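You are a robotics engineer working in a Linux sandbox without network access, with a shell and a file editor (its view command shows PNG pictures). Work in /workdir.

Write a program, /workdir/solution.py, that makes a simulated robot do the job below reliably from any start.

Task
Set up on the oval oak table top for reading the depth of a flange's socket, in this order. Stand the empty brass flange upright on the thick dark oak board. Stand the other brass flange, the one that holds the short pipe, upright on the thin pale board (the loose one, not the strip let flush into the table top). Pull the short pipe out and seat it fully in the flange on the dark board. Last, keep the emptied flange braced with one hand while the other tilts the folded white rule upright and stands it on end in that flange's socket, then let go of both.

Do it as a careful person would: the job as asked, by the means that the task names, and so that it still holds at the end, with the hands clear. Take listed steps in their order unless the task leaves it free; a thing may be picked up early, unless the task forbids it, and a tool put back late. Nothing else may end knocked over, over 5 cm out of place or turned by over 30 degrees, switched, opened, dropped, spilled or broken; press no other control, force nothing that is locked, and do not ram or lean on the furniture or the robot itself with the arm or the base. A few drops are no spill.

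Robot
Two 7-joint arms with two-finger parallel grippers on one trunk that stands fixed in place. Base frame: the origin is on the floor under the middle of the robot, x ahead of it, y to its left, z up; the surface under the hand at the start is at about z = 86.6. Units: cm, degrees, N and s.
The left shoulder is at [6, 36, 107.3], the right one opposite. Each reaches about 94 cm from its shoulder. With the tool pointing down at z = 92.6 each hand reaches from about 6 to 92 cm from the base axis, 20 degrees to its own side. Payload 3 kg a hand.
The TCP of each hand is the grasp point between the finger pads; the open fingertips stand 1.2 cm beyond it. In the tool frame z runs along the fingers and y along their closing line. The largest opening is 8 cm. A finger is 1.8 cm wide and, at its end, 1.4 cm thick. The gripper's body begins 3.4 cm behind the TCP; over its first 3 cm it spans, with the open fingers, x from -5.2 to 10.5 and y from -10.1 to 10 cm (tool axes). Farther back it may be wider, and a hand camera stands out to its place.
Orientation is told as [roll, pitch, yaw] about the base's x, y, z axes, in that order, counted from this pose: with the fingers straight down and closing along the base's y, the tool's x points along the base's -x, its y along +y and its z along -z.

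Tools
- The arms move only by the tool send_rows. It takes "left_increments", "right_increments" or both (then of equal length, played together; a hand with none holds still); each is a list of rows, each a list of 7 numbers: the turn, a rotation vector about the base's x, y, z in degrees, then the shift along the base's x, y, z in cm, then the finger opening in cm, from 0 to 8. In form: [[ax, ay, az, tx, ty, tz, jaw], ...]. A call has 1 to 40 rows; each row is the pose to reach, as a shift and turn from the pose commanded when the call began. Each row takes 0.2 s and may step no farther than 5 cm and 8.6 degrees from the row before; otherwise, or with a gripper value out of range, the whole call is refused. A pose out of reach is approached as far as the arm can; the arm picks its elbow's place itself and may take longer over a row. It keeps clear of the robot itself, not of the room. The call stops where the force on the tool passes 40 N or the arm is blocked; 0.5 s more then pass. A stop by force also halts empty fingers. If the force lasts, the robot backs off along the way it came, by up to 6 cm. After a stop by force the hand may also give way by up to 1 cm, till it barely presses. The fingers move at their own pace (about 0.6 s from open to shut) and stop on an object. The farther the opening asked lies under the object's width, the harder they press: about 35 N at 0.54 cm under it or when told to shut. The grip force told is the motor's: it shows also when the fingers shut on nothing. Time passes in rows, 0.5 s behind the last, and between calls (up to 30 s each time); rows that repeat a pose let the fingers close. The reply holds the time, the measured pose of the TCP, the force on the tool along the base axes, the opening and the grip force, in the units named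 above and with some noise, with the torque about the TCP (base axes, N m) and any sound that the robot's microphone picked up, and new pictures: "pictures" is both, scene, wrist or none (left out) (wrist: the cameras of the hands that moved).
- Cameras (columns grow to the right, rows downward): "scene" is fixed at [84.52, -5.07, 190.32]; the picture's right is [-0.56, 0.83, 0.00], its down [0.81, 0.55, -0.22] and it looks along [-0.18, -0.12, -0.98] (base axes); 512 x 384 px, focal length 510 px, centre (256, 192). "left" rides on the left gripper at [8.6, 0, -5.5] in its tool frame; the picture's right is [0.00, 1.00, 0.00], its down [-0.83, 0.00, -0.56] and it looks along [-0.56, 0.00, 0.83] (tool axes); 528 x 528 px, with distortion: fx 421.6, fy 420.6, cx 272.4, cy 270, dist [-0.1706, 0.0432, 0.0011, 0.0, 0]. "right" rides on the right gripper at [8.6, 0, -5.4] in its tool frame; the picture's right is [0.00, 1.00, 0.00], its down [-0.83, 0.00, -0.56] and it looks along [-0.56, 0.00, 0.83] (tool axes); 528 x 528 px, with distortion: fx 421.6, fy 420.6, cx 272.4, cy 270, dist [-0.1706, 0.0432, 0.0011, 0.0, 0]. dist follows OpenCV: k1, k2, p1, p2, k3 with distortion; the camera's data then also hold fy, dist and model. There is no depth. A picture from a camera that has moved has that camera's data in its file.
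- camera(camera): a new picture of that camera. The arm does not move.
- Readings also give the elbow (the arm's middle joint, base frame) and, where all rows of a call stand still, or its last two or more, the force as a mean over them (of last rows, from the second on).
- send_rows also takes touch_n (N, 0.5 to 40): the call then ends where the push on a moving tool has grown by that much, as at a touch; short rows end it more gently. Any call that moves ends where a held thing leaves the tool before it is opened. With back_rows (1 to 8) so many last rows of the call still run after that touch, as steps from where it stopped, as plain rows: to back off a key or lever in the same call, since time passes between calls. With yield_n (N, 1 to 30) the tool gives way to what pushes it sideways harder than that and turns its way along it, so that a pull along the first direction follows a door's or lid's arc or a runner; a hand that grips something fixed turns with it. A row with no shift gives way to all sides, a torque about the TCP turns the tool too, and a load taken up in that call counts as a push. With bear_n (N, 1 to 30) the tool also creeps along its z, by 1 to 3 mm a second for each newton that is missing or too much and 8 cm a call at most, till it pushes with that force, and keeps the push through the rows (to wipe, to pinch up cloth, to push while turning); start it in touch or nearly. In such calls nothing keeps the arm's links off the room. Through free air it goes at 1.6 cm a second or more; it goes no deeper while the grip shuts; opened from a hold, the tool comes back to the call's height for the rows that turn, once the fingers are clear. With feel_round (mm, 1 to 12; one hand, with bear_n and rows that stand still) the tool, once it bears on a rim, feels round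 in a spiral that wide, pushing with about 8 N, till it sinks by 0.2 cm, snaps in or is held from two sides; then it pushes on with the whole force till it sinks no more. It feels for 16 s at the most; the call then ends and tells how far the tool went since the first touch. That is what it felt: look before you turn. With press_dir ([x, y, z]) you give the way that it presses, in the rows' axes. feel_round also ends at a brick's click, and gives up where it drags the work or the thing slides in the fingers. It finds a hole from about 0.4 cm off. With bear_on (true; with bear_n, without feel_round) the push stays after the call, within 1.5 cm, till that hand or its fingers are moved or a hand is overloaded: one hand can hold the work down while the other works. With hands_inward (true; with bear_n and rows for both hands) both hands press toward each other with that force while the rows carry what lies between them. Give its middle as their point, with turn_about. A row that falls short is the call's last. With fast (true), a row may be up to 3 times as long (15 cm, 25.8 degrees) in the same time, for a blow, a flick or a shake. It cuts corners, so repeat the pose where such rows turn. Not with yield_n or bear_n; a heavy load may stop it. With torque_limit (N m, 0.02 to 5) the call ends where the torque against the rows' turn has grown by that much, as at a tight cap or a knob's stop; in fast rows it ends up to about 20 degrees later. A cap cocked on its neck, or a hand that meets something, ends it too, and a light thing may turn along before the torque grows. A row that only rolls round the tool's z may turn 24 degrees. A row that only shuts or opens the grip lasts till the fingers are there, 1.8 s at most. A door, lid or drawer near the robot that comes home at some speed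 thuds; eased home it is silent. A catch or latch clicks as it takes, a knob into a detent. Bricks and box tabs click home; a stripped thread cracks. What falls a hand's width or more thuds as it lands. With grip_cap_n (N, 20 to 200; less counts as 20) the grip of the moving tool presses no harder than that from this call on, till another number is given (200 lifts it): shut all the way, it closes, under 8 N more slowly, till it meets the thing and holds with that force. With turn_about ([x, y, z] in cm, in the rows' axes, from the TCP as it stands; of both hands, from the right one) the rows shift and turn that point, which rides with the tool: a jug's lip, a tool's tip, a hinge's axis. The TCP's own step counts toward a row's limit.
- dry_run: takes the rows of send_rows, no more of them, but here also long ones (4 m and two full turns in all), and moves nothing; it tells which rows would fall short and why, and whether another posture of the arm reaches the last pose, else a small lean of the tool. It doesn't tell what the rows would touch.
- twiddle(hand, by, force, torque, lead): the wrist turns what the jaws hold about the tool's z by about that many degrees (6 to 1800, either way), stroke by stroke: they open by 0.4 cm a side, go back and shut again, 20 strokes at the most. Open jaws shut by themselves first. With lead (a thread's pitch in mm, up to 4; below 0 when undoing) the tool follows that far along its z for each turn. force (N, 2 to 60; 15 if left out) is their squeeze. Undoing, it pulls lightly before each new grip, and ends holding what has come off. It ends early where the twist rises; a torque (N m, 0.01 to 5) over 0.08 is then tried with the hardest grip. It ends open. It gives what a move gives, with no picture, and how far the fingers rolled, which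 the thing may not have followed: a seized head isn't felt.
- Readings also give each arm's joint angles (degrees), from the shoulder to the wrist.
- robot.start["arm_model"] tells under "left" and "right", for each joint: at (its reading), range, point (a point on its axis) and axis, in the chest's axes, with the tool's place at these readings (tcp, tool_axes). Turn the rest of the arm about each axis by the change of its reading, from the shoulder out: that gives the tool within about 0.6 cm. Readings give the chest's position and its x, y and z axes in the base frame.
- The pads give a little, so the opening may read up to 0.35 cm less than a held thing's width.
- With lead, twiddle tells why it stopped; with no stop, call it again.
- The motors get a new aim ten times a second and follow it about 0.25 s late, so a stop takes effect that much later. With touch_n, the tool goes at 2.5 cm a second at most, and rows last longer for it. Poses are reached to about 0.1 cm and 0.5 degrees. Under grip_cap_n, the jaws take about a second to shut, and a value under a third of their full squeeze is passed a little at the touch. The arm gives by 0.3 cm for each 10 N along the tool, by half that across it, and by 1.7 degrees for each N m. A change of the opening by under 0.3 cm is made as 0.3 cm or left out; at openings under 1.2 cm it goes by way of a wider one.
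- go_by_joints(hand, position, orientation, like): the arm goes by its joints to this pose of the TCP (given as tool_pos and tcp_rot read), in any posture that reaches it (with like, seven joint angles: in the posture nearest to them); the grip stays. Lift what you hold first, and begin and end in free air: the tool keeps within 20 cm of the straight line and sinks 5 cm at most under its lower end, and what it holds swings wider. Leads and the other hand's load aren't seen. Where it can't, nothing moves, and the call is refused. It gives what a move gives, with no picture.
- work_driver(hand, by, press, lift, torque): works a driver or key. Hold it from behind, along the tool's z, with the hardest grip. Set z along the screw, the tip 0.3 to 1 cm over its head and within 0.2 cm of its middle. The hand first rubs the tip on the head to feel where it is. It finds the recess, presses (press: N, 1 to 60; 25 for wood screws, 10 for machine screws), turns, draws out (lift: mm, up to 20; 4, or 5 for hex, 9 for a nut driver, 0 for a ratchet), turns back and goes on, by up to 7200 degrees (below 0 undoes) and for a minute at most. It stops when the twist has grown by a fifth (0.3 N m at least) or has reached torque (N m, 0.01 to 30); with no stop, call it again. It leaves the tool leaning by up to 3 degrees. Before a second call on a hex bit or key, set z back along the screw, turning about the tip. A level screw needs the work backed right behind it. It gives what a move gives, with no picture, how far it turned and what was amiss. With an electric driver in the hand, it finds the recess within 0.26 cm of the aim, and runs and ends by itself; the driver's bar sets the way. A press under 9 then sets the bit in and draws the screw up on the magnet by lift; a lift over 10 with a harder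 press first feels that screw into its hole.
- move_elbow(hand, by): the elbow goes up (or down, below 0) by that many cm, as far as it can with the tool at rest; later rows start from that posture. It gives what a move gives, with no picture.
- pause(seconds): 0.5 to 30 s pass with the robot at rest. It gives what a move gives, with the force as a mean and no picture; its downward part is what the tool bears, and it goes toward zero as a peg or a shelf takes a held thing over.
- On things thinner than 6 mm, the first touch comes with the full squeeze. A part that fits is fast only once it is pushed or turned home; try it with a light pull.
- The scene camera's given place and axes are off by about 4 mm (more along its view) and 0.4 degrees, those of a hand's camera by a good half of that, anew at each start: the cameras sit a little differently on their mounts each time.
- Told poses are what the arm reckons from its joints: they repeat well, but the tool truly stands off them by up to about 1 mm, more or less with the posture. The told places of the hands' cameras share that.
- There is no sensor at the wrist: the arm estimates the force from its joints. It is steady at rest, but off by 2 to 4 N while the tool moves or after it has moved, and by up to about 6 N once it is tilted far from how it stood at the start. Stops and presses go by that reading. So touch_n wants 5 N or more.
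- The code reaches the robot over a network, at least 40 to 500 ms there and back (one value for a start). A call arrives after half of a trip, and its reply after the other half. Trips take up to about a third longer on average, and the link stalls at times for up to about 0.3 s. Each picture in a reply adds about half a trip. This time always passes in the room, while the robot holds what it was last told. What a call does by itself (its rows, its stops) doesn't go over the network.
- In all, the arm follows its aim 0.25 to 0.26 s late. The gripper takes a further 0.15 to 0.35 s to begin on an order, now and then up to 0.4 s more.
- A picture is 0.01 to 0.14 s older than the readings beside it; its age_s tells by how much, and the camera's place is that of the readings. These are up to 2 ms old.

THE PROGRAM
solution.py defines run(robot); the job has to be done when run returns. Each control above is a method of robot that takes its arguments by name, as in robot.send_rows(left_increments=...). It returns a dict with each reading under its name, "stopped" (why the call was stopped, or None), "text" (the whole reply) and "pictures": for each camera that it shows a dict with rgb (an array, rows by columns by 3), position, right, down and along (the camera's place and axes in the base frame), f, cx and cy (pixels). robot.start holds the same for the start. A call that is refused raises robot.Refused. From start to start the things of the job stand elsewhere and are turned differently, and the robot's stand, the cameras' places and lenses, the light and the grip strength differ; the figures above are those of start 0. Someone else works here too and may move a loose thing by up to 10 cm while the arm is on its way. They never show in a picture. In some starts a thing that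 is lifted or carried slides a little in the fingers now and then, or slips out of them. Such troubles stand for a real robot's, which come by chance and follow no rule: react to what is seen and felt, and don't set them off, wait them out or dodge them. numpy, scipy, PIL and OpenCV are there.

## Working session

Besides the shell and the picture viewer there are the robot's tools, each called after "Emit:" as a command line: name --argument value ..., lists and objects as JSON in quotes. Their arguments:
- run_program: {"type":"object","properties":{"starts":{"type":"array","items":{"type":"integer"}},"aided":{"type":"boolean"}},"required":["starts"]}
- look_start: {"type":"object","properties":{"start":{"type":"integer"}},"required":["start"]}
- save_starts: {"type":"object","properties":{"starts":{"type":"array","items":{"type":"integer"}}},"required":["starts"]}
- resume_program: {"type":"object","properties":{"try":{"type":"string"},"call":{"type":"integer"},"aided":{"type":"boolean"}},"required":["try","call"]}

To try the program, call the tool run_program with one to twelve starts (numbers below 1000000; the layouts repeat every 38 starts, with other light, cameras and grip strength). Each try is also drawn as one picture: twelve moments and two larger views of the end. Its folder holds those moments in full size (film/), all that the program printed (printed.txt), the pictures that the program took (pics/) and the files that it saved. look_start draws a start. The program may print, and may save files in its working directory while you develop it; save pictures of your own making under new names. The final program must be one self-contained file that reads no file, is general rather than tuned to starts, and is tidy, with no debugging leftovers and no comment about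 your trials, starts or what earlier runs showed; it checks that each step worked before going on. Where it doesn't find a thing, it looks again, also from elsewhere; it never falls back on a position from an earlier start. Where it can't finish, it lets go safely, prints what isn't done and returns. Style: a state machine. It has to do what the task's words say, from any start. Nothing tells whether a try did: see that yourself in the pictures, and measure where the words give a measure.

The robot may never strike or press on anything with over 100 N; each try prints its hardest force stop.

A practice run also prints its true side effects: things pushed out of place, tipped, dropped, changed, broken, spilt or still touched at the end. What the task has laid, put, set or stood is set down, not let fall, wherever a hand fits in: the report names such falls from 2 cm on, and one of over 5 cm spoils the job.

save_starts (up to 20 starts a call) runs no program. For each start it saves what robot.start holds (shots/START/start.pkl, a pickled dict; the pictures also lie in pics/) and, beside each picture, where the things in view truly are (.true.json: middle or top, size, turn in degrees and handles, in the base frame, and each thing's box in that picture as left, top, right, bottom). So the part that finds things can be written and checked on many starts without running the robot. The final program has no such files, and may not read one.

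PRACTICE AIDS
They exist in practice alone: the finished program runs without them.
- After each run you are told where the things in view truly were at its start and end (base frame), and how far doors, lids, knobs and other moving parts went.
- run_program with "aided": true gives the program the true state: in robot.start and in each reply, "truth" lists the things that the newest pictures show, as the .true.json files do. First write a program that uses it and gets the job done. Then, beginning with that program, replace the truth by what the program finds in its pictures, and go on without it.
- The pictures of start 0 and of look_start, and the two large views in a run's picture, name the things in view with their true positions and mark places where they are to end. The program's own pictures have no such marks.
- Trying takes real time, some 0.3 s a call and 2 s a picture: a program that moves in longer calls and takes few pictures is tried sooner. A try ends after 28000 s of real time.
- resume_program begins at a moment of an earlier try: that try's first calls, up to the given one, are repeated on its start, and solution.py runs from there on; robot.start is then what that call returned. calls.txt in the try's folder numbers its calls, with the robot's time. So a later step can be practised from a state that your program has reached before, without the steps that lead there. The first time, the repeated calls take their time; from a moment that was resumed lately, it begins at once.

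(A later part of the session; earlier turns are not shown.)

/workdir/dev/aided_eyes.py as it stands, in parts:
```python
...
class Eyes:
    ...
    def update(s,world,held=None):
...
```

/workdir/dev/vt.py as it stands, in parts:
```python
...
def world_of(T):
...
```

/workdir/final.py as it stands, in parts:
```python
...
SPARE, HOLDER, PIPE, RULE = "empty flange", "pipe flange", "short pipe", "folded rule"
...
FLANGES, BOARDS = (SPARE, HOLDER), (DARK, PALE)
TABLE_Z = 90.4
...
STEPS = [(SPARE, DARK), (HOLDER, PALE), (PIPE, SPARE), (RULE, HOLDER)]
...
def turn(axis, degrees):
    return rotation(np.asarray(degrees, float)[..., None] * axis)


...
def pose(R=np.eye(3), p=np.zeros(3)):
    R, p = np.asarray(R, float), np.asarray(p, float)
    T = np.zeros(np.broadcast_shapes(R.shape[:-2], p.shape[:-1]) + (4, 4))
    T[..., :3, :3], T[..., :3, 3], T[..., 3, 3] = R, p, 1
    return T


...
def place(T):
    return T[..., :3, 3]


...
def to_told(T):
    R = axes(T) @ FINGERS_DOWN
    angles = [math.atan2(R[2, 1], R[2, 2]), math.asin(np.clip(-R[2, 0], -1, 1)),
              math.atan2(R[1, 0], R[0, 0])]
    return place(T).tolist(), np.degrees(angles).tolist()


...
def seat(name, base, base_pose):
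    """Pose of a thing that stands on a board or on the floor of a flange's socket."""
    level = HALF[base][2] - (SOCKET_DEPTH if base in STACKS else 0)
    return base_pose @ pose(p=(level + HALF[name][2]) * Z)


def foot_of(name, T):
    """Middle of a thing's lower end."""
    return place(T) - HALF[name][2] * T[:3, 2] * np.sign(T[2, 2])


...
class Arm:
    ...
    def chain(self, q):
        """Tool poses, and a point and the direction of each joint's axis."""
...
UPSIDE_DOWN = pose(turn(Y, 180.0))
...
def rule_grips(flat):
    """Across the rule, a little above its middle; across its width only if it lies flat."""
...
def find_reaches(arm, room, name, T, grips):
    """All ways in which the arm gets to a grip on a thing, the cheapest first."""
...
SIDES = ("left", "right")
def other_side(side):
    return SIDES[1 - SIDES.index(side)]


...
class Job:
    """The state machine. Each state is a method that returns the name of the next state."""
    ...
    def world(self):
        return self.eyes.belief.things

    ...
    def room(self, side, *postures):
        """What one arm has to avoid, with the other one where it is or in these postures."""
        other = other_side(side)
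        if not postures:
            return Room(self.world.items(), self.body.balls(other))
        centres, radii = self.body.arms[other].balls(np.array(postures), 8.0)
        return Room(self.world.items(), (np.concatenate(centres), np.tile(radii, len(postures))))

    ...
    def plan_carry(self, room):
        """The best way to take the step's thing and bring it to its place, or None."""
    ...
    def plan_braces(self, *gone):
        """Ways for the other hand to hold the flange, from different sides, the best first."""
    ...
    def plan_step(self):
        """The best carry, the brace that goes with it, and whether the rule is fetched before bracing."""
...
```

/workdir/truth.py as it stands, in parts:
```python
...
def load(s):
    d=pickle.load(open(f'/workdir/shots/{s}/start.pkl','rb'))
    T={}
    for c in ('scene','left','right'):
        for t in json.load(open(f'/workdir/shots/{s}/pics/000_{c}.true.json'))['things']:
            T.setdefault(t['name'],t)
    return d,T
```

Emit:
run_program --starts '[1001,1002,1003,1004,1005,1006,1007,1008,1009,1010,1011,1012]'

```text
start 1001: the program ran to its end; ended at 286 s after 131 calls; force stops 0; side effects: none; picture: runs/026_start1001/film.png
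truly, at the start (base frame, cm): spare flange middle [91.2, -28.8, 93.6], turned -128.0 degrees; dark oak sample middle [78.5, -45.3, 92.3], turned 112.0 degrees; pipe flange middle [87.5, -7.0, 93.6], turned -105.0 degrees; thin test board middle [64.3, -12.0, 91.0], turned -45.0 degrees; short pipe middle [87.5, -7.0, 97.1], turned -125.0 degrees; spare flange socket top [91.2, -28.8, 91.2], turned -140.0 degrees; folding rule middle [64.9, -32.8, 92.1], turned 85.0 degrees; flange socket top [87.5, -7.0, 91.3], turned -135.0 degrees; wireless charger middle [75.3, 4.9, 88.5], turned -143.0 degrees; foam mounting pad middle [75.2, 4.9, 87.2], turned -143.0 degrees; paint brush middle [59.0, 40.0, 86.8], turned 45.0 degrees
truly, at the end (base frame, cm): spare flange middle [78.6, -45.4, 97.4], turned -129.0 degrees; dark oak sample middle [78.5, -45.3, 92.3], turned 112.0 degrees; pipe flange middle [64.4, -12.0, 94.8], turned -105.0 degrees; thin test board middle [64.3, -12.0, 91.0], turned -45.0 degrees; short pipe middle [78.5, -45.4, 100.9], turned -125.0 degrees; spare flange socket top [78.6, -45.4, 95.0], turned -141.0 degrees; folding rule middle [64.4, -11.9, 104.2], turned -152.0 degrees; flange socket top [64.4, -12.0, 92.5], turned -135.0 degrees; paint brush middle [59.0, 40.0, 86.8], turned 45.0 degrees; felt waxing block middle [53.7, 46.7, 87.8], turned -141.0 degrees; sponge middle [37.8, 43.5, 87.6]
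grasp: the empty flange is not where it was
carry: the right hand stopped in row 5 (right hand): the held thing left the tool; the commanded pose is now the measured one
All four steps are done.

start 1002: the program ran to its end; ended at 275 s after 111 calls; force stops 0; side effects: none; picture: runs/026_start1002/film.png
truly, at the start (base frame, cm): spare flange middle [72.8, -19.1, 93.6], turned -135.0 degrees; dark oak sample middle [85.1, -34.1, 92.3], turned -8.0 degrees; pipe flange middle [84.0, -3.5, 93.6], turned -105.0 degrees; thin test board middle [60.8, -8.5, 91.0], turned -45.0 degrees; short pipe middle [84.0, -3.5, 97.1], turned -125.0 degrees; spare flange socket top [72.8, -19.1, 91.2], turned -147.0 degrees; folding rule middle [61.1, -27.4, 92.1], turned 4.0 degrees; flange socket top [84.0, -3.5, 91.3], turned -135.0 degrees; wireless charger middle [71.7, 8.4, 88.5], turned -143.0 degrees; foam mounting pad middle [71.6, 8.5, 87.2], turned -143.0 degrees; plywood cover plate middle [86.3, 6.4, 90.1], turned -143.0 degrees
truly, at the end (base frame, cm): spare flange middle [85.2, -34.2, 97.4], turned -134.0 degrees; dark oak sample middle [85.1, -34.1, 92.3], turned -8.0 degrees; pipe flange middle [60.6, -8.4, 94.8], turned -105.0 degrees; thin test board middle [60.8, -8.5, 91.0], turned -45.0 degrees; short pipe middle [85.3, -34.1, 100.9], turned -125.0 degrees; spare flange socket top [85.2, -34.2, 95.0], turned -146.0 degrees; folding rule middle [60.5, -8.4, 104.2], turned -156.0 degrees; flange socket top [60.6, -8.4, 92.5], turned -135.0 degrees; paint brush middle [55.5, 43.5, 86.8], turned 45.0 degrees; wireless charger middle [71.7, 8.4, 88.5], turned -143.0 degrees; foam mounting pad middle [71.6, 8.5, 87.2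], turned -143.0 degrees
grasp: the empty flange is not where it was
All four steps are done.

start 1003: the program ran to its end; ended at 268 s after 100 calls; force stops 0; side effects: none; picture: runs/026_start1003/film.png
truly, at the start (base frame, cm): spare flange middle [76.4, -15.5, 93.6], turned -135.0 degrees; dark oak sample middle [85.4, -34.6, 92.3], turned -138.0 degrees; pipe flange middle [87.5, 0.0, 93.6], turned -105.0 degrees; thin test board middle [64.3, -4.9, 91.0], turned -45.0 degrees; short pipe middle [87.5, 0.0, 97.1], turned -125.0 degrees; spare flange socket top [76.4, -15.5, 91.2], turned -147.0 degrees; folding rule middle [66.3, -19.1, 92.1], turned 134.0 degrees; flange socket top [87.5, 0.0, 91.3], turned -135.0 degrees; wireless charger middle [75.3, 12.0, 88.5], turned -143.0 degrees; foam mounting pad middle [75.2, 12.0, 87.2], turned -143.0 degrees; plywood cover plate middle [89.9, 9.9, 90.1], turned -143.0 degrees
truly, at the end (base frame, cm): spare flange middle [85.6, -34.7, 97.4], turned -135.0 degrees; dark oak sample middle [85.4, -34.6, 92.3], turned -138.0 degrees; pipe flange middle [64.3, -5.0, 94.8], turned -105.0 degrees; thin test board middle [64.3, -4.9, 91.0], turned -45.0 degrees; short pipe middle [85.6, -34.7, 100.9], turned -125.0 degrees; spare flange socket top [85.6, -34.7, 95.0], turned -147.0 degrees; folding rule middle [64.3, -4.9, 104.2], turned -154.0 degrees; flange socket top [64.3, -5.0, 92.5], turned -135.0 degrees; wireless charger middle [75.3, 12.0, 88.5], turned -143.0 degrees; foam mounting pad middle [75.2, 12.0, 87.2], turned -143.0 degrees; paint brush middle [59.0, 47.0, 86.8], turned 45.0 degrees
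All four steps are done.

start 1004: the program ran to its end; ended at 272 s after 116 calls; force stops 0; side effects: none; picture: runs/026_start1004/film.png
truly, at the start (base frame, cm): spare flange middle [72.8, -19.1, 93.6], turned -135.0 degrees; dark oak sample middle [86.8, -34.1, 92.3], turned -36.0 degrees; pipe flange middle [84.0, -3.5, 93.6], turned -105.0 degrees; thin test board middle [60.8, -8.5, 91.0], turned -45.0 degrees; short pipe middle [84.0, -3.5, 97.1], turned -125.0 degrees; spare flange socket top [72.8, -19.1, 91.2], turned -147.0 degrees; folding rule middle [57.0, -22.7, 92.1], turned -33.0 degrees; flange socket top [84.0, -3.5, 91.3], turned -135.0 degrees; wireless charger middle [71.7, 8.4, 88.5], turned -143.0 degrees; foam mounting pad middle [71.6, 8.5, 87.2], turned -143.0 degrees; plywood cover plate middle [86.3, 6.4, 90.1], turned -143.0 degrees
truly, at the end (base frame, cm): spare flange middle [87.0, -34.3, 97.4], turned -134.0 degrees; dark oak sample middle [86.8, -34.1, 92.3], turned -36.0 degrees; pipe flange middle [60.7, -8.5, 94.8], turned -106.0 degrees; thin test board middle [60.8, -8.5, 91.0], turned -45.0 degrees; short pipe middle [87.1, -34.4, 100.9], turned -125.0 degrees; spare flange socket top [87.0, -34.3, 95.0], turned -146.0 degrees; folding rule middle [60.8, -8.5, 104.2], turned -155.0 degrees; flange socket top [60.7, -8.5, 92.5], turned -135.0 degrees; wireless charger middle [71.7, 8.4, 88.5], turned -143.0 degrees; foam mounting pad middle [71.6, 8.5, 87.2], turned -143.0 degrees
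grasp: the right hand stopped in row 19 (right hand): the force on the tool changed by as much as was asked; the commanded pose now lies on the row's line, as far along as the tool got
All four steps are done.

start 1005: the program ran to its end; ended at 242 s after 101 calls; force stops 0; side effects: none; picture: runs/026_start1005/film.png
truly, at the start (base frame, cm): spare flange middle [72.8, -19.1, 93.6], turned -135.0 degrees; dark oak sample middle [90.1, -31.0, 92.3], turned -18.0 degrees; pipe flange middle [84.0, -3.5, 93.6], turned -105.0 degrees; thin test board middle [60.8, -8.5, 91.0], turned -45.0 degrees; short pipe middle [84.0, -3.5, 97.1], turned -125.0 degrees; spare flange socket top [72.8, -19.1, 91.2], turned -147.0 degrees; folding rule middle [57.7, -24.6, 92.1], turned -76.0 degrees; flange socket top [84.0, -3.5, 91.3], turned -135.0 degrees; wireless charger middle [71.7, 8.4, 88.5], turned -143.0 degrees; foam mounting pad middle [71.6, 8.5, 87.2], turned -143.0 degrees; plywood cover plate middle [86.3, 6.4, 90.1], turned -143.0 degrees
truly, at the end (base frame, cm): spare flange middle [90.3, -31.0, 97.4], turned -135.0 degrees; dark oak sample middle [90.1, -31.0, 92.3], turned -18.0 degrees; pipe flange middle [60.7, -8.4, 94.8], turned -105.0 degrees; thin test board middle [60.8, -8.5, 91.0], turned -45.0 degrees; short pipe middle [90.3, -31.0, 100.9], turned -127.0 degrees; spare flange socket top [90.3, -31.0, 95.0], turned -147.0 degrees; folding rule middle [60.9, -8.4, 104.2], turned -153.0 degrees; flange socket top [60.7, -8.4, 92.5], turned -135.0 degrees; wireless charger middle [71.7, 8.4, 88.5], turned -143.0 degrees; foam mounting pad middle [71.6, 8.5, 87.2], turned -143.0 degrees
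All four steps are done.

start 1006: the program ran to its end; ended at 249 s after 97 calls; force stops 0; side effects: none; picture: runs/026_start1006/film.png
truly, at the start (base frame, cm): spare flange middle [72.8, -19.1, 93.6], turned -135.0 degrees; dark oak sample middle [85.0, -30.3, 92.3], turned -60.0 degrees; pipe flange middle [84.0, -3.5, 93.6], turned -105.0 degrees; thin test board middle [60.8, -8.5, 91.0], turned -45.0 degrees; short pipe middle [84.0, -3.5, 97.1], turned -125.0 degrees; spare flange socket top [72.8, -19.1, 91.2], turned -147.0 degrees; folding rule middle [62.1, -28.3, 92.1], turned -174.0 degrees; flange socket top [84.0, -3.5, 91.3], turned -135.0 degrees; wireless charger middle [71.7, 8.4, 88.5], turned -143.0 degrees; foam mounting pad middle [71.6, 8.5, 87.2], turned -143.0 degrees; plywood cover plate middle [86.3, 6.4, 90.1], turned -143.0 degrees
truly, at the end (base frame, cm): spare flange middle [85.2, -30.3, 97.4], turned -135.0 degrees; dark oak sample middle [85.0, -30.3, 92.3], turned -60.0 degrees; pipe flange middle [60.8, -8.5, 94.8], turned -106.0 degrees; thin test board middle [60.8, -8.5, 91.0], turned -45.0 degrees; short pipe middle [85.2, -30.3, 100.9], turned -125.0 degrees; spare flange socket top [85.2, -30.3, 95.0], turned -147.0 degrees; folding rule middle [61.0, -8.5, 104.2], turned -151.0 degrees; flange socket top [60.8, -8.5, 92.5], turned -135.0 degrees; wireless charger middle [71.7, 8.4, 88.5], turned -143.0 degrees; foam mounting pad middle [71.6, 8.5, 87.2], turned -143.0 degrees
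All four steps are done.

start 1007: the program ran to its end; ended at 592 s after 227 calls; force stops 0; side effects: none; picture: runs/026_start1007/film.png
truly, at the start (base frame, cm): spare flange middle [72.8, -19.1, 93.6], turned -135.0 degrees; dark oak sample middle [83.4, -34.7, 92.3], turned -35.0 degrees; pipe flange middle [84.0, -3.5, 93.6], turned -105.0 degrees; thin test board middle [60.8, -8.5, 91.0], turned -45.0 degrees; short pipe middle [84.0, -3.5, 97.1], turned -125.0 degrees; spare flange socket top [72.8, -19.1, 91.2], turned -147.0 degrees; folding rule middle [59.3, -24.7, 92.1], turned -47.0 degrees; flange socket top [84.0, -3.5, 91.3], turned -135.0 degrees; wireless charger middle [71.7, 8.4, 88.5], turned -143.0 degrees; foam mounting pad middle [71.6, 8.5, 87.2], turned -143.0 degrees; plywood cover plate middle [86.3, 6.4, 90.1], turned -143.0 degrees; paint brush middle [55.5, 43.5, 86.8], turned 45.0 degrees
truly, at the end (base frame, cm): spare flange middle [83.6, -35.0, 97.4], turned -141.0 degrees; dark oak sample middle [83.4, -34.7, 92.3], turned -35.0 degrees; pipe flange middle [60.9, -8.7, 94.8], turned -99.0 degrees; thin test board middle [60.8, -8.5, 91.0], turned -45.0 degrees; short pipe middle [83.6, -35.1, 100.9], turned -101.0 degrees; spare flange socket top [83.6, -35.0, 95.0], turned -153.0 degrees; folding rule middle [61.1, -8.6, 104.2], turned 77.0 degrees; flange socket top [60.9, -8.7, 92.5], turned -128.0 degrees; paint brush middle [55.5, 43.5, 86.8], turned 45.0 degrees; wireless charger middle [71.7, 8.4, 88.5], turned -143.0 degrees; foam mounting pad middle [71.6, 8.5, 87.2], turned -143.0 degrees
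carry: the right hand stopped in row 8 (right hand): the held thing left the tool; the commanded pose is now the measured one
carry: the right hand stopped in row 8 (right hand): the held thing left the tool; the commanded pose is now the measured one
lift: the folded rule has slipped
lift: the right hand stopped in row 4 (right hand): the held thing left the tool; the commanded pose is now the measured one
All four steps are done.

start 1008: the program ran to its end; ended at 300 s after 96 calls; force stops 0; side effects: none; picture: runs/026_start1008/film.png
truly, at the start (base frame, cm): spare flange middle [72.8, -19.1, 93.6], turned -135.0 degrees; dark oak sample middle [89.8, -32.1, 92.3], turned -57.0 degrees; pipe flange middle [84.0, -3.5, 93.6], turned -105.0 degrees; thin test board middle [60.8, -8.5, 91.0], turned -45.0 degrees; short pipe middle [84.0, -3.5, 97.1], turned -125.0 degrees; spare flange socket top [72.8, -19.1, 91.2], turned -147.0 degrees; folding rule middle [58.8, -28.1, 92.1], turned -71.0 degrees; flange socket top [84.0, -3.5, 91.3], turned -135.0 degrees; wireless charger middle [71.7, 8.4, 88.5], turned -143.0 degrees; foam mounting pad middle [71.6, 8.5, 87.2], turned -143.0 degrees; plywood cover plate middle [86.3, 6.4, 90.1], turned -143.0 degrees
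truly, at the end (base frame, cm): spare flange middle [90.0, -32.2, 97.4], turned -136.0 degrees; dark oak sample middle [89.8, -32.1, 92.3], turned -57.0 degrees; pipe flange middle [60.8, -8.5, 94.8], turned -105.0 degrees; thin test board middle [60.8, -8.5, 91.0], turned -45.0 degrees; short pipe middle [90.1, -32.3, 100.9], turned -125.0 degrees; spare flange socket top [90.0, -32.2, 95.0], turned -148.0 degrees; folding rule middle [60.9, -8.5, 104.2], turned -151.0 degrees; flange socket top [60.8, -8.5, 92.5], turned -135.0 degrees; wireless charger middle [71.7, 8.4, 88.5], turned -143.0 degrees; foam mounting pad middle [71.6, 8.5, 87.2], turned -143.0 degrees
All four steps are done.

start 1009: the program ran to its end; ended at 517 s after 124 calls; force stops 0; side effects: none; picture: runs/026_start1009/film.png
truly, at the start (base frame, cm): spare flange middle [91.2, -26.6, 93.6], turned 114.0 degrees; dark oak sample middle [76.3, -40.2, 92.3], turned -124.0 degrees; pipe flange middle [87.5, 0.0, 93.6], turned -105.0 degrees; thin test board middle [64.3, -4.9, 91.0], turned -45.0 degrees; short pipe middle [87.5, 0.0, 97.1], turned -125.0 degrees; spare flange socket top [91.2, -26.6, 91.2], turned 102.0 degrees; folding rule middle [67.9, -30.6, 92.1], turned 35.0 degrees; flange socket top [87.5, 0.0, 91.3], turned -135.0 degrees; wireless charger middle [75.3, 12.0, 88.5], turned -143.0 degrees; foam mounting pad middle [75.2, 12.0, 87.2], turned -143.0 degrees
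truly, at the end (base frame, cm): spare flange middle [76.4, -40.3, 97.4], turned 114.0 degrees; dark oak sample middle [76.3, -40.2, 92.3], turned -124.0 degrees; pipe flange middle [64.3, -5.0, 94.8], turned -106.0 degrees; thin test board middle [64.3, -4.9, 91.0], turned -45.0 degrees; short pipe middle [76.3, -40.3, 100.9], turned -125.0 degrees; spare flange socket top [76.4, -40.3, 95.0], turned 102.0 degrees; folding rule middle [78.4, -8.0, 91.3], turned 54.0 degrees; flange socket top [64.3, -5.0, 92.5], turned -135.0 degrees; wireless charger middle [75.3, 12.0, 88.5], turned -143.0 degrees; foam mounting pad middle [75.2, 12.0, 87.2], turned -143.0 degrees; paint brush middle [59.0, 47.0, 86.8], turned 45.0 degrees
carry: the right hand stopped in row 40 (right hand): the held thing left the tool; the commanded pose is now the measured one
choose: no way found to move the folded rule
choose: no way found to move the folded rule
choose: no way found to move the folded rule
choose: no way found to move the folded rule
choose: no way found to move the folded rule
choose: no way found to move the folded rule
choose: no way found to move the folded rule
choose: no way found to move the folded rule
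Not done: the folded rule is not seen standing in the pipe flange.

start 1010: the program ran to its end; ended at 278 s after 109 calls; force stops 0; side effects: none; picture: runs/026_start1010/film.png
truly, at the start (base frame, cm): spare flange middle [72.8, -19.1, 93.6], turned -135.0 degrees; dark oak sample middle [88.1, -33.4, 92.3], turned 21.0 degrees; pipe flange middle [84.0, -3.5, 93.6], turned -105.0 degrees; thin test board middle [60.8, -8.5, 91.0], turned -45.0 degrees; short pipe middle [84.0, -3.5, 97.1], turned -125.0 degrees; spare flange socket top [72.8, -19.1, 91.2], turned -147.0 degrees; folding rule middle [59.0, -22.1, 92.1], turned 119.0 degrees; flange socket top [84.0, -3.5, 91.3], turned -135.0 degrees; wireless charger middle [71.7, 8.4, 88.5], turned -143.0 degrees; foam mounting pad middle [71.6, 8.5, 87.2], turned -143.0 degrees
truly, at the end (base frame, cm): spare flange middle [88.3, -33.5, 97.4], turned -136.0 degrees; dark oak sample middle [88.1, -33.4, 92.3], turned 21.0 degrees; pipe flange middle [60.7, -8.4, 94.8], turned -105.0 degrees; thin test board middle [60.8, -8.5, 91.0], turned -45.0 degrees; short pipe middle [88.3, -33.4, 100.9], turned -125.0 degrees; spare flange socket top [88.3, -33.5, 95.0], turned -148.0 degrees; folding rule middle [60.6, -8.4, 104.2], turned -152.0 degrees; flange socket top [60.7, -8.4, 92.5], turned -135.0 degrees; paint brush middle [55.5, 43.5, 86.8], turned 45.0 degrees; wireless charger middle [71.7, 8.4, 88.5], turned -143.0 degrees; foam mounting pad middle [71.6, 8.5, 87.2], turned -143.0 degrees; felt waxing block middle [50.2, 50.2, 87.8], turned -141.0 degrees
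grasp: the right hand stopped in row 19 (right hand): the force on the tool changed by as much as was asked; the commanded pose now lies on the row's line, as far along as the tool got
All four steps are done.

start 1011: the program ran to its end; ended at 274 s after 117 calls; force stops 0; side effects: none; picture: runs/026_start1011/film.png
truly, at the start (base frame, cm): spare flange middle [72.8, -19.1, 93.6], turned -135.0 degrees; dark oak sample middle [89.7, -29.3, 92.3], turned 176.0 degrees; pipe flange middle [84.0, -3.5, 93.6], turned -105.0 degrees; thin test board middle [60.8, -8.5, 91.0], turned -45.0 degrees; short pipe middle [84.0, -3.5, 97.1], turned -125.0 degrees; spare flange socket top [72.8, -19.1, 91.2], turned -147.0 degrees; folding rule middle [61.2, -32.1, 92.1], turned 157.0 degrees; flange socket top [84.0, -3.5, 91.3], turned -135.0 degrees; wireless charger middle [71.7, 8.4, 88.5], turned -143.0 degrees; foam mounting pad middle [71.6, 8.5, 87.2], turned -143.0 degrees; plywood cover plate middle [86.3, 6.4, 90.1], turned -143.0 degrees
truly, at the end (base frame, cm): spare flange middle [89.9, -29.4, 97.4], turned -142.0 degrees; dark oak sample middle [89.7, -29.3, 92.3], turned 176.0 degrees; pipe flange middle [60.8, -8.5, 94.8], turned -106.0 degrees; thin test board middle [60.8, -8.5, 91.0], turned -45.0 degrees; short pipe middle [90.0, -29.4, 100.9], turned -126.0 degrees; spare flange socket top [89.9, -29.4, 95.0], turned -154.0 degrees; folding rule middle [60.7, -8.7, 104.2], turned -153.0 degrees; flange socket top [60.8, -8.5, 92.5], turned -135.0 degrees; wireless charger middle [71.7, 8.4, 88.5], turned -143.0 degrees; foam mounting pad middle [71.6, 8.5, 87.2], turned -143.0 degrees
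grasp: the right hand stopped in row 20 (right hand): the force on the tool changed by as much as was asked; the commanded pose now lies on the row's line, as far along as the tool got
All four steps are done.

start 1012: the program ran to its end; ended at 279 s after 112 calls; force stops 0; side effects: none; picture: runs/026_start1012/film.png
truly, at the start (base frame, cm): spare flange middle [87.8, -26.1, 93.6], turned -128.0 degrees; dark oak sample middle [73.1, -42.2, 92.3], turned 129.0 degrees; pipe flange middle [84.0, -3.5, 93.6], turned -105.0 degrees; thin test board middle [60.8, -8.5, 91.0], turned -45.0 degrees; short pipe middle [84.0, -3.5, 97.1], turned -125.0 degrees; spare flange socket top [87.8, -26.1, 91.2], turned -140.0 degrees; folding rule middle [59.8, -23.3, 92.1], turned -27.0 degrees; flange socket top [84.0, -3.5, 91.3], turned -135.0 degrees; wireless charger middle [71.7, 8.4, 88.5], turned -143.0 degrees; foam mounting pad middle [71.6, 8.5, 87.2], turned -143.0 degrees; plywood cover plate middle [86.3, 6.4, 90.1], turned -143.0 degrees
truly, at the end (base frame, cm): spare flange middle [73.1, -42.4, 97.4], turned -125.0 degrees; dark oak sample middle [73.1, -42.2, 92.3], turned 129.0 degrees; pipe flange middle [60.7, -8.4, 94.8], turned -106.0 degrees; thin test board middle [60.8, -8.5, 91.0], turned -45.0 degrees; short pipe middle [73.1, -42.3, 100.9], turned -126.0 degrees; spare flange socket top [73.1, -42.4, 95.0], turned -137.0 degrees; folding rule middle [60.9, -8.4, 104.2], turned -153.0 degrees; flange socket top [60.7, -8.4, 92.5], turned -136.0 degrees; wireless charger middle [71.7, 8.4, 88.5], turned -143.0 degrees; foam mounting pad middle [71.6, 8.5, 87.2], turned -143.0 degrees
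approach: the empty flange is not where it was
All four steps are done.
```

View /workdir/runs/026_start1009/film.png

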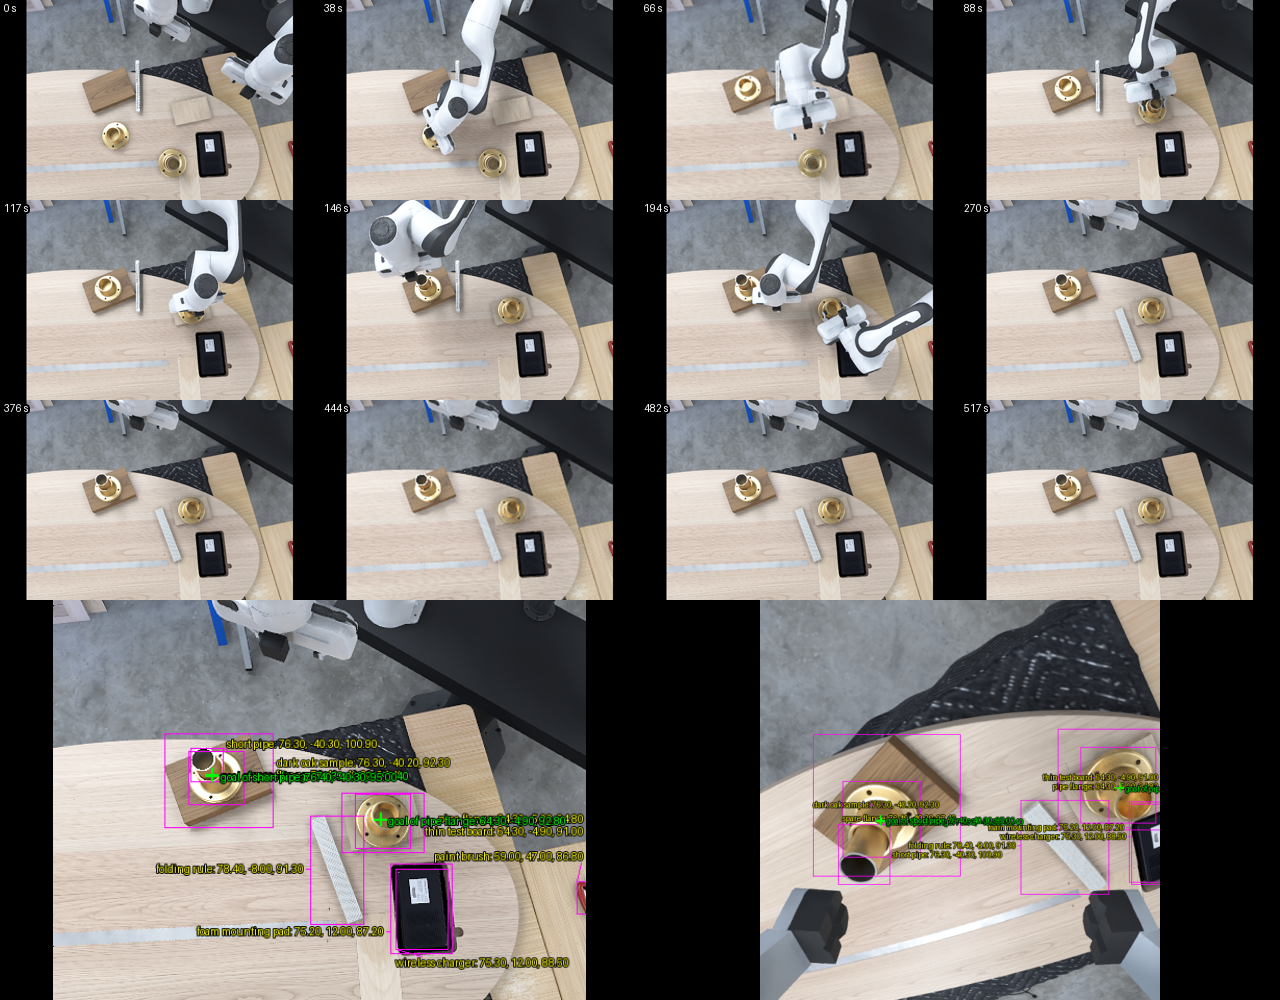

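```bash
cd /workdir; cut -c1-150 runs/026_start1009/calls.txt | sed -n 75,130p; ls runs/026_start1009/pics | tail -20; cat dev/t7.py; cat dev/tail_dev.py
```

```text
75 196.2 s send_rows
76 197.7 s send_rows
77 198.5 s send_rows
78 208.0 s send_rows
79 210.1 s pause
80 211.9 s send_rows
81 213.2 s send_rows
82 217.2 s send_rows
83 219.2 s send_rows
84 220.3 s send_rows
85 222.6 s go_by_joints
86 224.9 s go_by_joints
87 225.8 s go_by_joints
88 227.8 s go_by_joints
89 230.8 s go_by_joints
90 233.0 s go_by_joints
91 234.2 s go_by_joints
92 235.0 s send_rows
93 267.4 s pause
94 268.4 s send_rows
95 269.4 s send_rows
96 270.3 s send_rows
97 302.6 s pause
98 303.7 s send_rows
99 304.7 s send_rows
100 305.6 s send_rows
101 337.9 s pause
102 339.0 s send_rows
103 340.0 s send_rows
104 340.8 s send_rows
105 373.2 s pause
106 374.2 s send_rows
107 375.3 s send_rows
108 376.1 s send_rows
109 408.4 s pause
110 409.5 s send_rows
111 410.5 s send_rows
112 411.3 s send_rows
113 443.7 s pause
114 444.7 s send_rows
115 445.8 s send_rows
116 446.6 s send_rows
117 478.9 s pause
118 480.0 s send_rows
119 481.0 s send_rows
120 481.9 s send_rows
121 514.2 s pause
122 515.3 s send_rows
123 516.3 s send_rows
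124 517.1 s send_rows
133_scene.json
133_scene.png
138_left.json
138_left.png
138_right.json
138_right.png
138_scene.json
138_scene.png
143_left.json
143_left.png
143_right.json
143_right.png
143_scene.json
143_scene.png
148_left.json
148_left.png
148_right.json
148_right.png
148_scene.json
148_scene.png
"""offline: plan all four steps on true layouts"""
exec(open('/workdir/dev/vt.py').read())
for f in ('p5_body','p6_job'): exec(open(f'/workdir/dev/{f}.py').read())
import resource,copy,os
class Fake:
    class Refused(Exception): pass
def setq(job,side,q):
    r=job.body.reading; r[side+'_joint angles']=list(q); r[side+'_tool_pos'],r[side+'_tcp_rot']=to_told(job.body.arms[side].chain(np.array(q))[0])
def desc(reach):
    t=reach.thing@reach.grip; z=t[:3,2]
    return 'h%4.0f t%3.0f %s'%(np.degrees(np.arctan2(z[1],z[0])),np.degrees(np.arccos(-z[2])),'U' if t[2,0]>0.05 else 'd')
for s in map(int,sys.argv[1:]):
    d,T=TR.load(s); W=world_of(T); rng=np.random.default_rng(s+int(os.environ.get('SEED',0))); sh=rng.normal(0,0.3,3)*[1,1,0]; W={n:shifted(T,sh) for n,T in W.items()}; rb=Fake(); rb.start=d
    job=Job(rb); job.eyes.belief.things.update(W); job.body.swing=lambda side,q:setq(job,side,q)
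    job.inland=np.linspace(*[foot_of(n,W[n]) for n in FLANGES],7); job.zero_end=-W[RULE][:3,2]
    out=''
    try:
        for side in SIDES: job.travel(side,job.lookouts[0][side])
        for k in range(4):
            t=time.time(); st=job.choose()
            out+=' | %s %s %s c%.1f'%(job.name[:6],job.hand[0],desc(job.plan.reach),job.plan.cost)
            if job.brace_plan:
                out+=' brace %s c%.1f zero%+d'%(desc(job.brace_plan),job.brace_plan.cost,round(job.plan.reach.thing[:3,2]@job.zero_end))
                out+=' '+st+' at %.0f'%job.plan.reach.grip[2,3]; job.travel(job.hand,job.lookouts[0][job.hand]); job.travel(other_side(job.hand),job.brace_plan.perch); setq(job,other_side(job.hand),job.brace_plan.posture)
            if k<3 or st=='brace': job.travel(job.hand,job.plan.reach.perch)
            off=length(job.goal()-place(seat(job.name,job.base,job.world[job.base])))
            if off>0.01: out+=' off%.1f'%off
            arm=job.body.arms[job.hand]; keys=list(job.plan.keys@job.plan.reach.grip); path,_=legs(keys+way_out(keys[-1])[1:])
            q,_=arm.track(job.plan.reach.posture[None],path[None]); setq(job,job.hand,q[0,-1])
            M=job.plan.keys[-1]@inverse(job.plan.keys[0])
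            for n in [job.name]+job.riders(): job.world[n]=M@job.world[n]
            out+=' %.0fs'%(time.time()-t)
    except Trouble as e: out+=' !!! %s'%e
    print(s,out,flush=True)
print(resource.getrusage(0).ru_maxrss/1e3)


# ---- development harness
import pickle, time, resource
NAMES={SPARE:'spare flange',HOLDER:'pipe flange',PIPE:'short pipe',DARK:'dark oak sample',PALE:'thin test board',RULE:'folding rule'}
INJECT=@INJECT@
def run(robot):
    job=Job(robot); body=job.body; f=open('trace.txt','w'); log=[]; S={'state':None,'T':{},'prev':{},'t':time.process_time()}
    def P(*a): print(*a,file=f); f.flush()
    for st in 'survey choose draw_near brace approach grasp lift reroute carry set_down put_back release recover finish'.split():
        def wrap(st=st,old=getattr(job,st)):
            S['state']=st; P('==',st,job.name,job.hand,'cpu %.0f'%time.process_time())
            try: return old()
            except Trouble as e: P('!! TROUBLE',e); raise
        setattr(job,st,wrap)
    oldcall=body.call
    rng=np.random.default_rng(int(1e4*sum(robot.start['right_joint angles'])%1e6)); INJ={n:rng.uniform(a,b) for n,a,b in INJECT}
    def injecting(control,**a):
        """drop the load once it has come so far sideways"""
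        key=job.hand+'_increments'
        if job.load and job.name in INJ and S['state']=='carry' and len(a.get(key,[]))>2:
            rows=np.array(a[key]); far=np.flatnonzero(length(rows[:,3:5])>INJ[job.name])
            if len(far):
                k=far[0]; last=rows[k-1] if k else rows[0]*0; d0,d1=length(last[3:5]),length(rows[k,3:5]); rows[k,:6]=(last+(rows[k]-last)*(INJ.pop(job.name)-d0)/(d1-d0))[:6]
                oldcall(control,**{key:rows[:k+1].tolist()})
                P('!! INJECTED slip',job.name,'foot z %.1f'%apply(job.load_poses()[job.name],SKIN[job.name])[:,2].min(),place(job.load_poses()[job.name]).round(1),'after %.1f'%length(rows[k,3:5]))
                oldcall(control,**{key:[[0]*6+[min(8,body.width(job.hand)+0.6)]]*2}); oldcall(control,**{key:[[0]*7]*2})
                return 'injected slip'
        return oldcall(control,**a)
    def call(control,**a):
        st=injecting(control,**a); r=body.reading; h=a.get('hand') or (job.hand if job.hand+'_increments' in a or control=='pause' else other_side(job.hand))
        S['T']={t['name']:t for t in r.get('truth',[])}
        P('  t%.1f'%r['time'],control,h,len(a.get(h+'_increments',[])),{k:v for k,v in a.items() if k in('touch_n','feel_round','bear_n')} or '',r[h+'_tool_pos'],'F',r[h+'_wrist_force'],'w',r[h+'_width'],r[h+'_grasp_force'],st[:150] if st else '',r.get('sound',''))
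        if 'feel_round' in a: P('       ',r['text'][-400:].replace('\n',' '))
        for n,tn in NAMES.items():
            if tn in S['T']:
                t=S['T'][tn]; c=np.array(t['centre'],float)
                if n in S['prev'] and (length(c-S['prev'][n][0])>0.15 or t['tilt']!=S['prev'][n][1]):
                    P('       truth',n,t['centre'],t['yaw'],t['tilt'],t['foot_top_z'],'in hand',apply(inverse(body.tool(job.hand)),c[None])[0].round(1))
                S['prev'][n]=(c,t['tilt'])
        return st
    body.call=call
    oldlook=job.eyes.look; oldfit=job.eyes.find_again
    def again(name,*a,**k):
        t=time.process_time(); oldfit(name,*a,**k); P('       again',name,'found' if name in job.world else 'LOST','unsettled' if name in job.eyes.unsettled else '','%.1fs'%(time.process_time()-t))
    job.eyes.find_again=again
    def look(views,hand,tool,held,everywhere=False):
        e=job.eyes
        rec=dict(pics={c:dict(p,rgb=cv2.imencode('.png',p['rgb'])[1]) for c,p in body.reading['pictures'].items()},balls=views[0].balls,held=held,tool=tool,hand=hand,truth=S['T'],state=S['state'],name=job.name,
                 before=(dict(e.belief.things),dict(e.belief.mounts),e.belief.covariance.copy(),set(e.handled),set(e.unsettled)))
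        oldlook(views,hand,tool,held,everywhere); rec['after']=dict(job.world); rec['mounts']=dict(e.belief.mounts); log.append(rec); pickle.dump(rec,open('look%02d.pkl'%(len(log)-1),'wb'))
        s=''; whole=fit_outlines(list(job.world),e.belief,views)
        for n,T in job.world.items():
            fit=whole.of(n); s+=' | %s %d/%d'%({PIPE:'tube',RULE:'rule',HOLDER:'hold'}.get(n,n.split()[0]),sum(fit.matches),len(fit.matches))
            if NAMES[n] in S['T']:
                t=S['T'][NAMES[n]]; d=place(T)-t['centre']-[0,0,0.04]; s+=' e%.2f'%length(d)+(' ***' if length(d)>0.8 else '')
                if n==job.name or n==job.base in FLANGES: s+=' (%.2f %.2f %.2f tilt %.1f/%d)'%(*d,tilt_of(T),t['tilt'])
        P('     look',len(log)-1,[v.camera[0] for v in views],s)
    job.eyes.look=look
    job.run()
    print('cpu %.0f s, %.0f MB, %d looks'%(time.process_time(),resource.getrusage(0).ru_maxrss/1e3,len(log)))
```

```bash
cd /workdir; head -3 dev/t*.py | grep -E '==>|"""' | paste - - | cut -c1-170; cat truth.py
```

```text
==> dev/t1.py <==	==> dev/t10.py <==
==> dev/t11.py <==	==> dev/t12.py <==
==> dev/t13.py <==	"""offline: rule step options"""
==> dev/t14.py <==	"""offline: step 1 with the spare flange displaced"""
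==> dev/t15.py <==	==> dev/t16.py <==
==> dev/t17.py <==	==> dev/t18.py <==
==> dev/t19.py <==	"""first surveys of runs, replayed"""
==> dev/t2.py <==	==> dev/t20.py <==
==> dev/t21.py <==	==> dev/t22.py <==
==> dev/t3.py <==	==> dev/t4.py <==
==> dev/t5.py <==	==> dev/t6.py <==
==> dev/t7.py <==	"""offline: plan all four steps on true layouts"""
==> dev/t8.py <==	==> dev/t9.py <==
==> dev/tail_aided.py <==	==> dev/tail_dev.py <==
import json,pickle,glob
def load(s):
    d=pickle.load(open(f'/workdir/shots/{s}/start.pkl','rb'))
    T={}
    for c in ('scene','left','right'):
        for t in json.load(open(f'/workdir/shots/{s}/pics/000_{c}.true.json'))['things']:
            T.setdefault(t['name'],t)
    return d,T
```

```bash
cd /workdir; cat dev/t13.py; cat dev/t14.py; cat > dev/t23.py <<'E'
"""offline: the 1009 case in detail"""
exec(open('/workdir/dev/vt.py').read())
for f in ('p5_body','p6_job'): exec(open(f'/workdir/dev/{f}.py').read())
class Fake:
    class Refused(Exception): pass
def setq(job,side,q):
    r=job.body.reading; r[side+'_joint angles']=list(q); r[side+'_tool_pos'],r[side+'_tcp_rot']=to_told(job.body.arms[side].chain(np.array(q))[0])
def desc(reach):
    t=reach.thing@reach.grip; z=t[:3,2]
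    return 'h%4.0f t%3.0f %s c%.1f'%(np.degrees(np.arctan2(z[1],z[0])),np.degrees(np.arccos(-z[2])),'U' if t[2,0]>0.05 else 'd',reach.cost)
def staged(s,x,y,yaw,flat=True):
    d,T=TR.load(s); W=world_of(T); rb=Fake(); rb.start=d
    job=Job(rb); job.body.swing=lambda side,q:setq(job,side,q)
    job.inland=np.linspace(*[foot_of(n,W[n]) for n in FLANGES],7)
    for n,b in STEPS[:3]: W[n]=seat(n,b,W[b])
    W[RULE]=pose(turn(Z,float(yaw))@turn(Y,90.)@turn(Z,90.*flat),[x,y,TABLE_Z+(0.85 if flat else 1.7)])
    job.eyes.belief.things.update(W); job.eyes.zero_end=lambda: -W[RULE][:3,2]
    for side in SIDES: setq(job,side,job.lookouts[0][side])
    return job
if __name__=='__main__' and sys.argv[0].endswith('t23.py'):
    job=staged(1009%38,78.4,-8.0,54); print({n:place(T) for n,T in job.world.items()})
    job.name,job.base=RULE,HOLDER; job.grips=rule_grips(True)
    for job.hand in ('right','left'):
        arm=job.body.arms[job.hand]; waiting=job.room(job.hand,job.lookouts[0][other_side(job.hand)]); T=job.world[RULE]
        print(job.hand,[desc(b) for b in job.plan_braces()],[desc(b) for b in job.plan_braces(RULE)])
        for end in (T,T@UPSIDE_DOWN):
            r=find_reaches(arm,waiting,RULE,end,job.grips); print('  end',end[:3,2],len(r),[desc(x) for x in r[:5]])
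        p=job.plan_carry(waiting); print('  no brace',p and (p.cost,desc(p.reach)))
        t=time.time(); p=job.plan_step(); print('  step',p[0] and p[0].cost,time.time()-t)
E
export OMP_NUM_THREADS=1 OPENBLAS_NUM_THREADS=1; python3 dev/t23.py
```

```text
"""offline: rule step options"""
src=open('/workdir/dev/t7.py').read(); exec(src[:src.index('for s in map')])
for s in map(int,sys.argv[1:]):
    d,T=TR.load(s); W=world_of(T); rb=Fake(); rb.start=d
    job=Job(rb); job.world.update(W); job.zero_end=-W[RULE][:3,2]; job.inland=np.linspace(*[foot_of(n,W[n]) for n in FLANGES],7)
    for n,b in STEPS[:3]: job.world[n]=pose(p=place(seat(n,b,job.world[b])))
    print(s,'rule',place(W[RULE]),W[RULE][:3,2],'pale',place(W[PALE]),'dark',place(W[DARK]))
    job.name,job.base=STEPS[3]; job.grips=rule_grips(False)
    for job.hand in ('right','left'):
        for b in job.plan_braces():
            room=job.room(job.hand,b.posture); arm=job.body.arms[job.hand]; rest=room.without(RULE); out=''
            for end in (W[RULE],W[RULE]@UPSIDE_DOWN):
                re=find_reaches(arm,room,RULE,end,job.grips); ro=job.routes(rest,end,HEADROOM*Z,job.goal()); p=find_carry(arm,rest,re,ro,1.7)
                out+=' | reaches %d routes %d %s'%(len(re),len(ro[0]),p and '%s at %.0f c%.1f'%(desc(p.reach),p.reach.grip[2,3],p.cost))
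            print('  ',job.hand,'brace',desc(b),'c%.1f'%b.cost,out,flush=True)
"""offline: step 1 with the spare flange displaced"""
src=open('/workdir/dev/t7.py').read(); exec(src[:src.index('for s in map')])
n=ok=0
for s in map(int,sys.argv[1:]):
    d,T=TR.load(s); W=world_of(T); rb=Fake(); rb.start=d; rng=np.random.default_rng(s)
    job=Job(rb); job.world.update(W); job.inland=np.linspace(*[foot_of(n,W[n]) for n in FLANGES],7); job.body.swing=lambda side,q:setq(job,side,q)
    for side in SIDES: job.travel(side,job.lookouts[0][side])
    k=0
    while k<8:
        M=shifted(W[SPARE],rng.uniform(4,10)*turn(Z,rng.uniform(0,360))@X)
        gaps={o:distance_to(o,W[o],apply(M,ring(PLATE_RADIUS,-2.8,60))).min() for o in W if o!=SPARE}
        if min(gaps.values())<0.1: continue
        k+=1; n+=1; job.world[SPARE]=M; job.tries[STEPS[0]]=0
        try: job.choose(); job.travel(job.hand,job.plan.reach.perch); ok+=1; r=job.plan.cost>7 and '%s %s c%.1f'%(job.hand,desc(job.plan.reach),job.plan.cost)
        except Trouble as e: r='FAIL %s'%e
        if r: print(s,place(M)[:2],'d%.1f'%length((place(M)-job.body.arms['right'].shoulder)[:2]),{o:round(float(g),1) for o,g in gaps.items() if g<3},r,flush=True)
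        for side in SIDES: setq(job,side,job.lookouts[0][side])
print(ok,n)
{'empty flange': array([ 76.3 , -40.2 ,  97.45]), 'pipe flange': array([64.3 , -4.9 , 94.85]), 'short pipe': array([ 76.3 , -40.2 , 100.93]), 'dark board': array([ 76.3, -40.2,  92.3]), 'pale board': array([64.3, -4.9, 91. ]), 'folded rule': array([78.4 , -8.  , 91.25])}
right ['h-120 t 76 U c1.9', 'h -90 t 76 U c3.2', 'h -60 t 76 U c3.2', 'h -15 t 76 U c3.2'] ['h-120 t 76 U c1.9', 'h -90 t 76 U c3.2', 'h -60 t 76 U c3.2', 'h -15 t 76 U c3.2']
  end [0.59 0.81 0.  ] 0 []
  end [-0.59 -0.81 -0.  ] 28 ['h  54 t 14 d c5.3', 'h  54 t 14 d c5.3', 'h  54 t 14 d c5.3', 'h  54 t 14 d c5.4', 'h  54 t 14 d c5.4']
  no brace (np.float64(17.0187566862257), 'h  54 t 14 d c5.3')
  step 19.584326096321593 32.70961618423462
left ['h  60 t 76 U c1.8', 'h  90 t 76 U c3.2', 'h  -0 t 76 U c3.2', 'h -30 t 76 U c3.2'] ['h  60 t 76 U c1.8', 'h  90 t 76 U c3.2', 'h  -0 t 76 U c3.2', 'h -30 t 76 U c3.2']
  end [0.59 0.81 0.  ] 0 []
  end [-0.59 -0.81 -0.  ] 0 []
  no brace None
  step None 27.332128286361694
```

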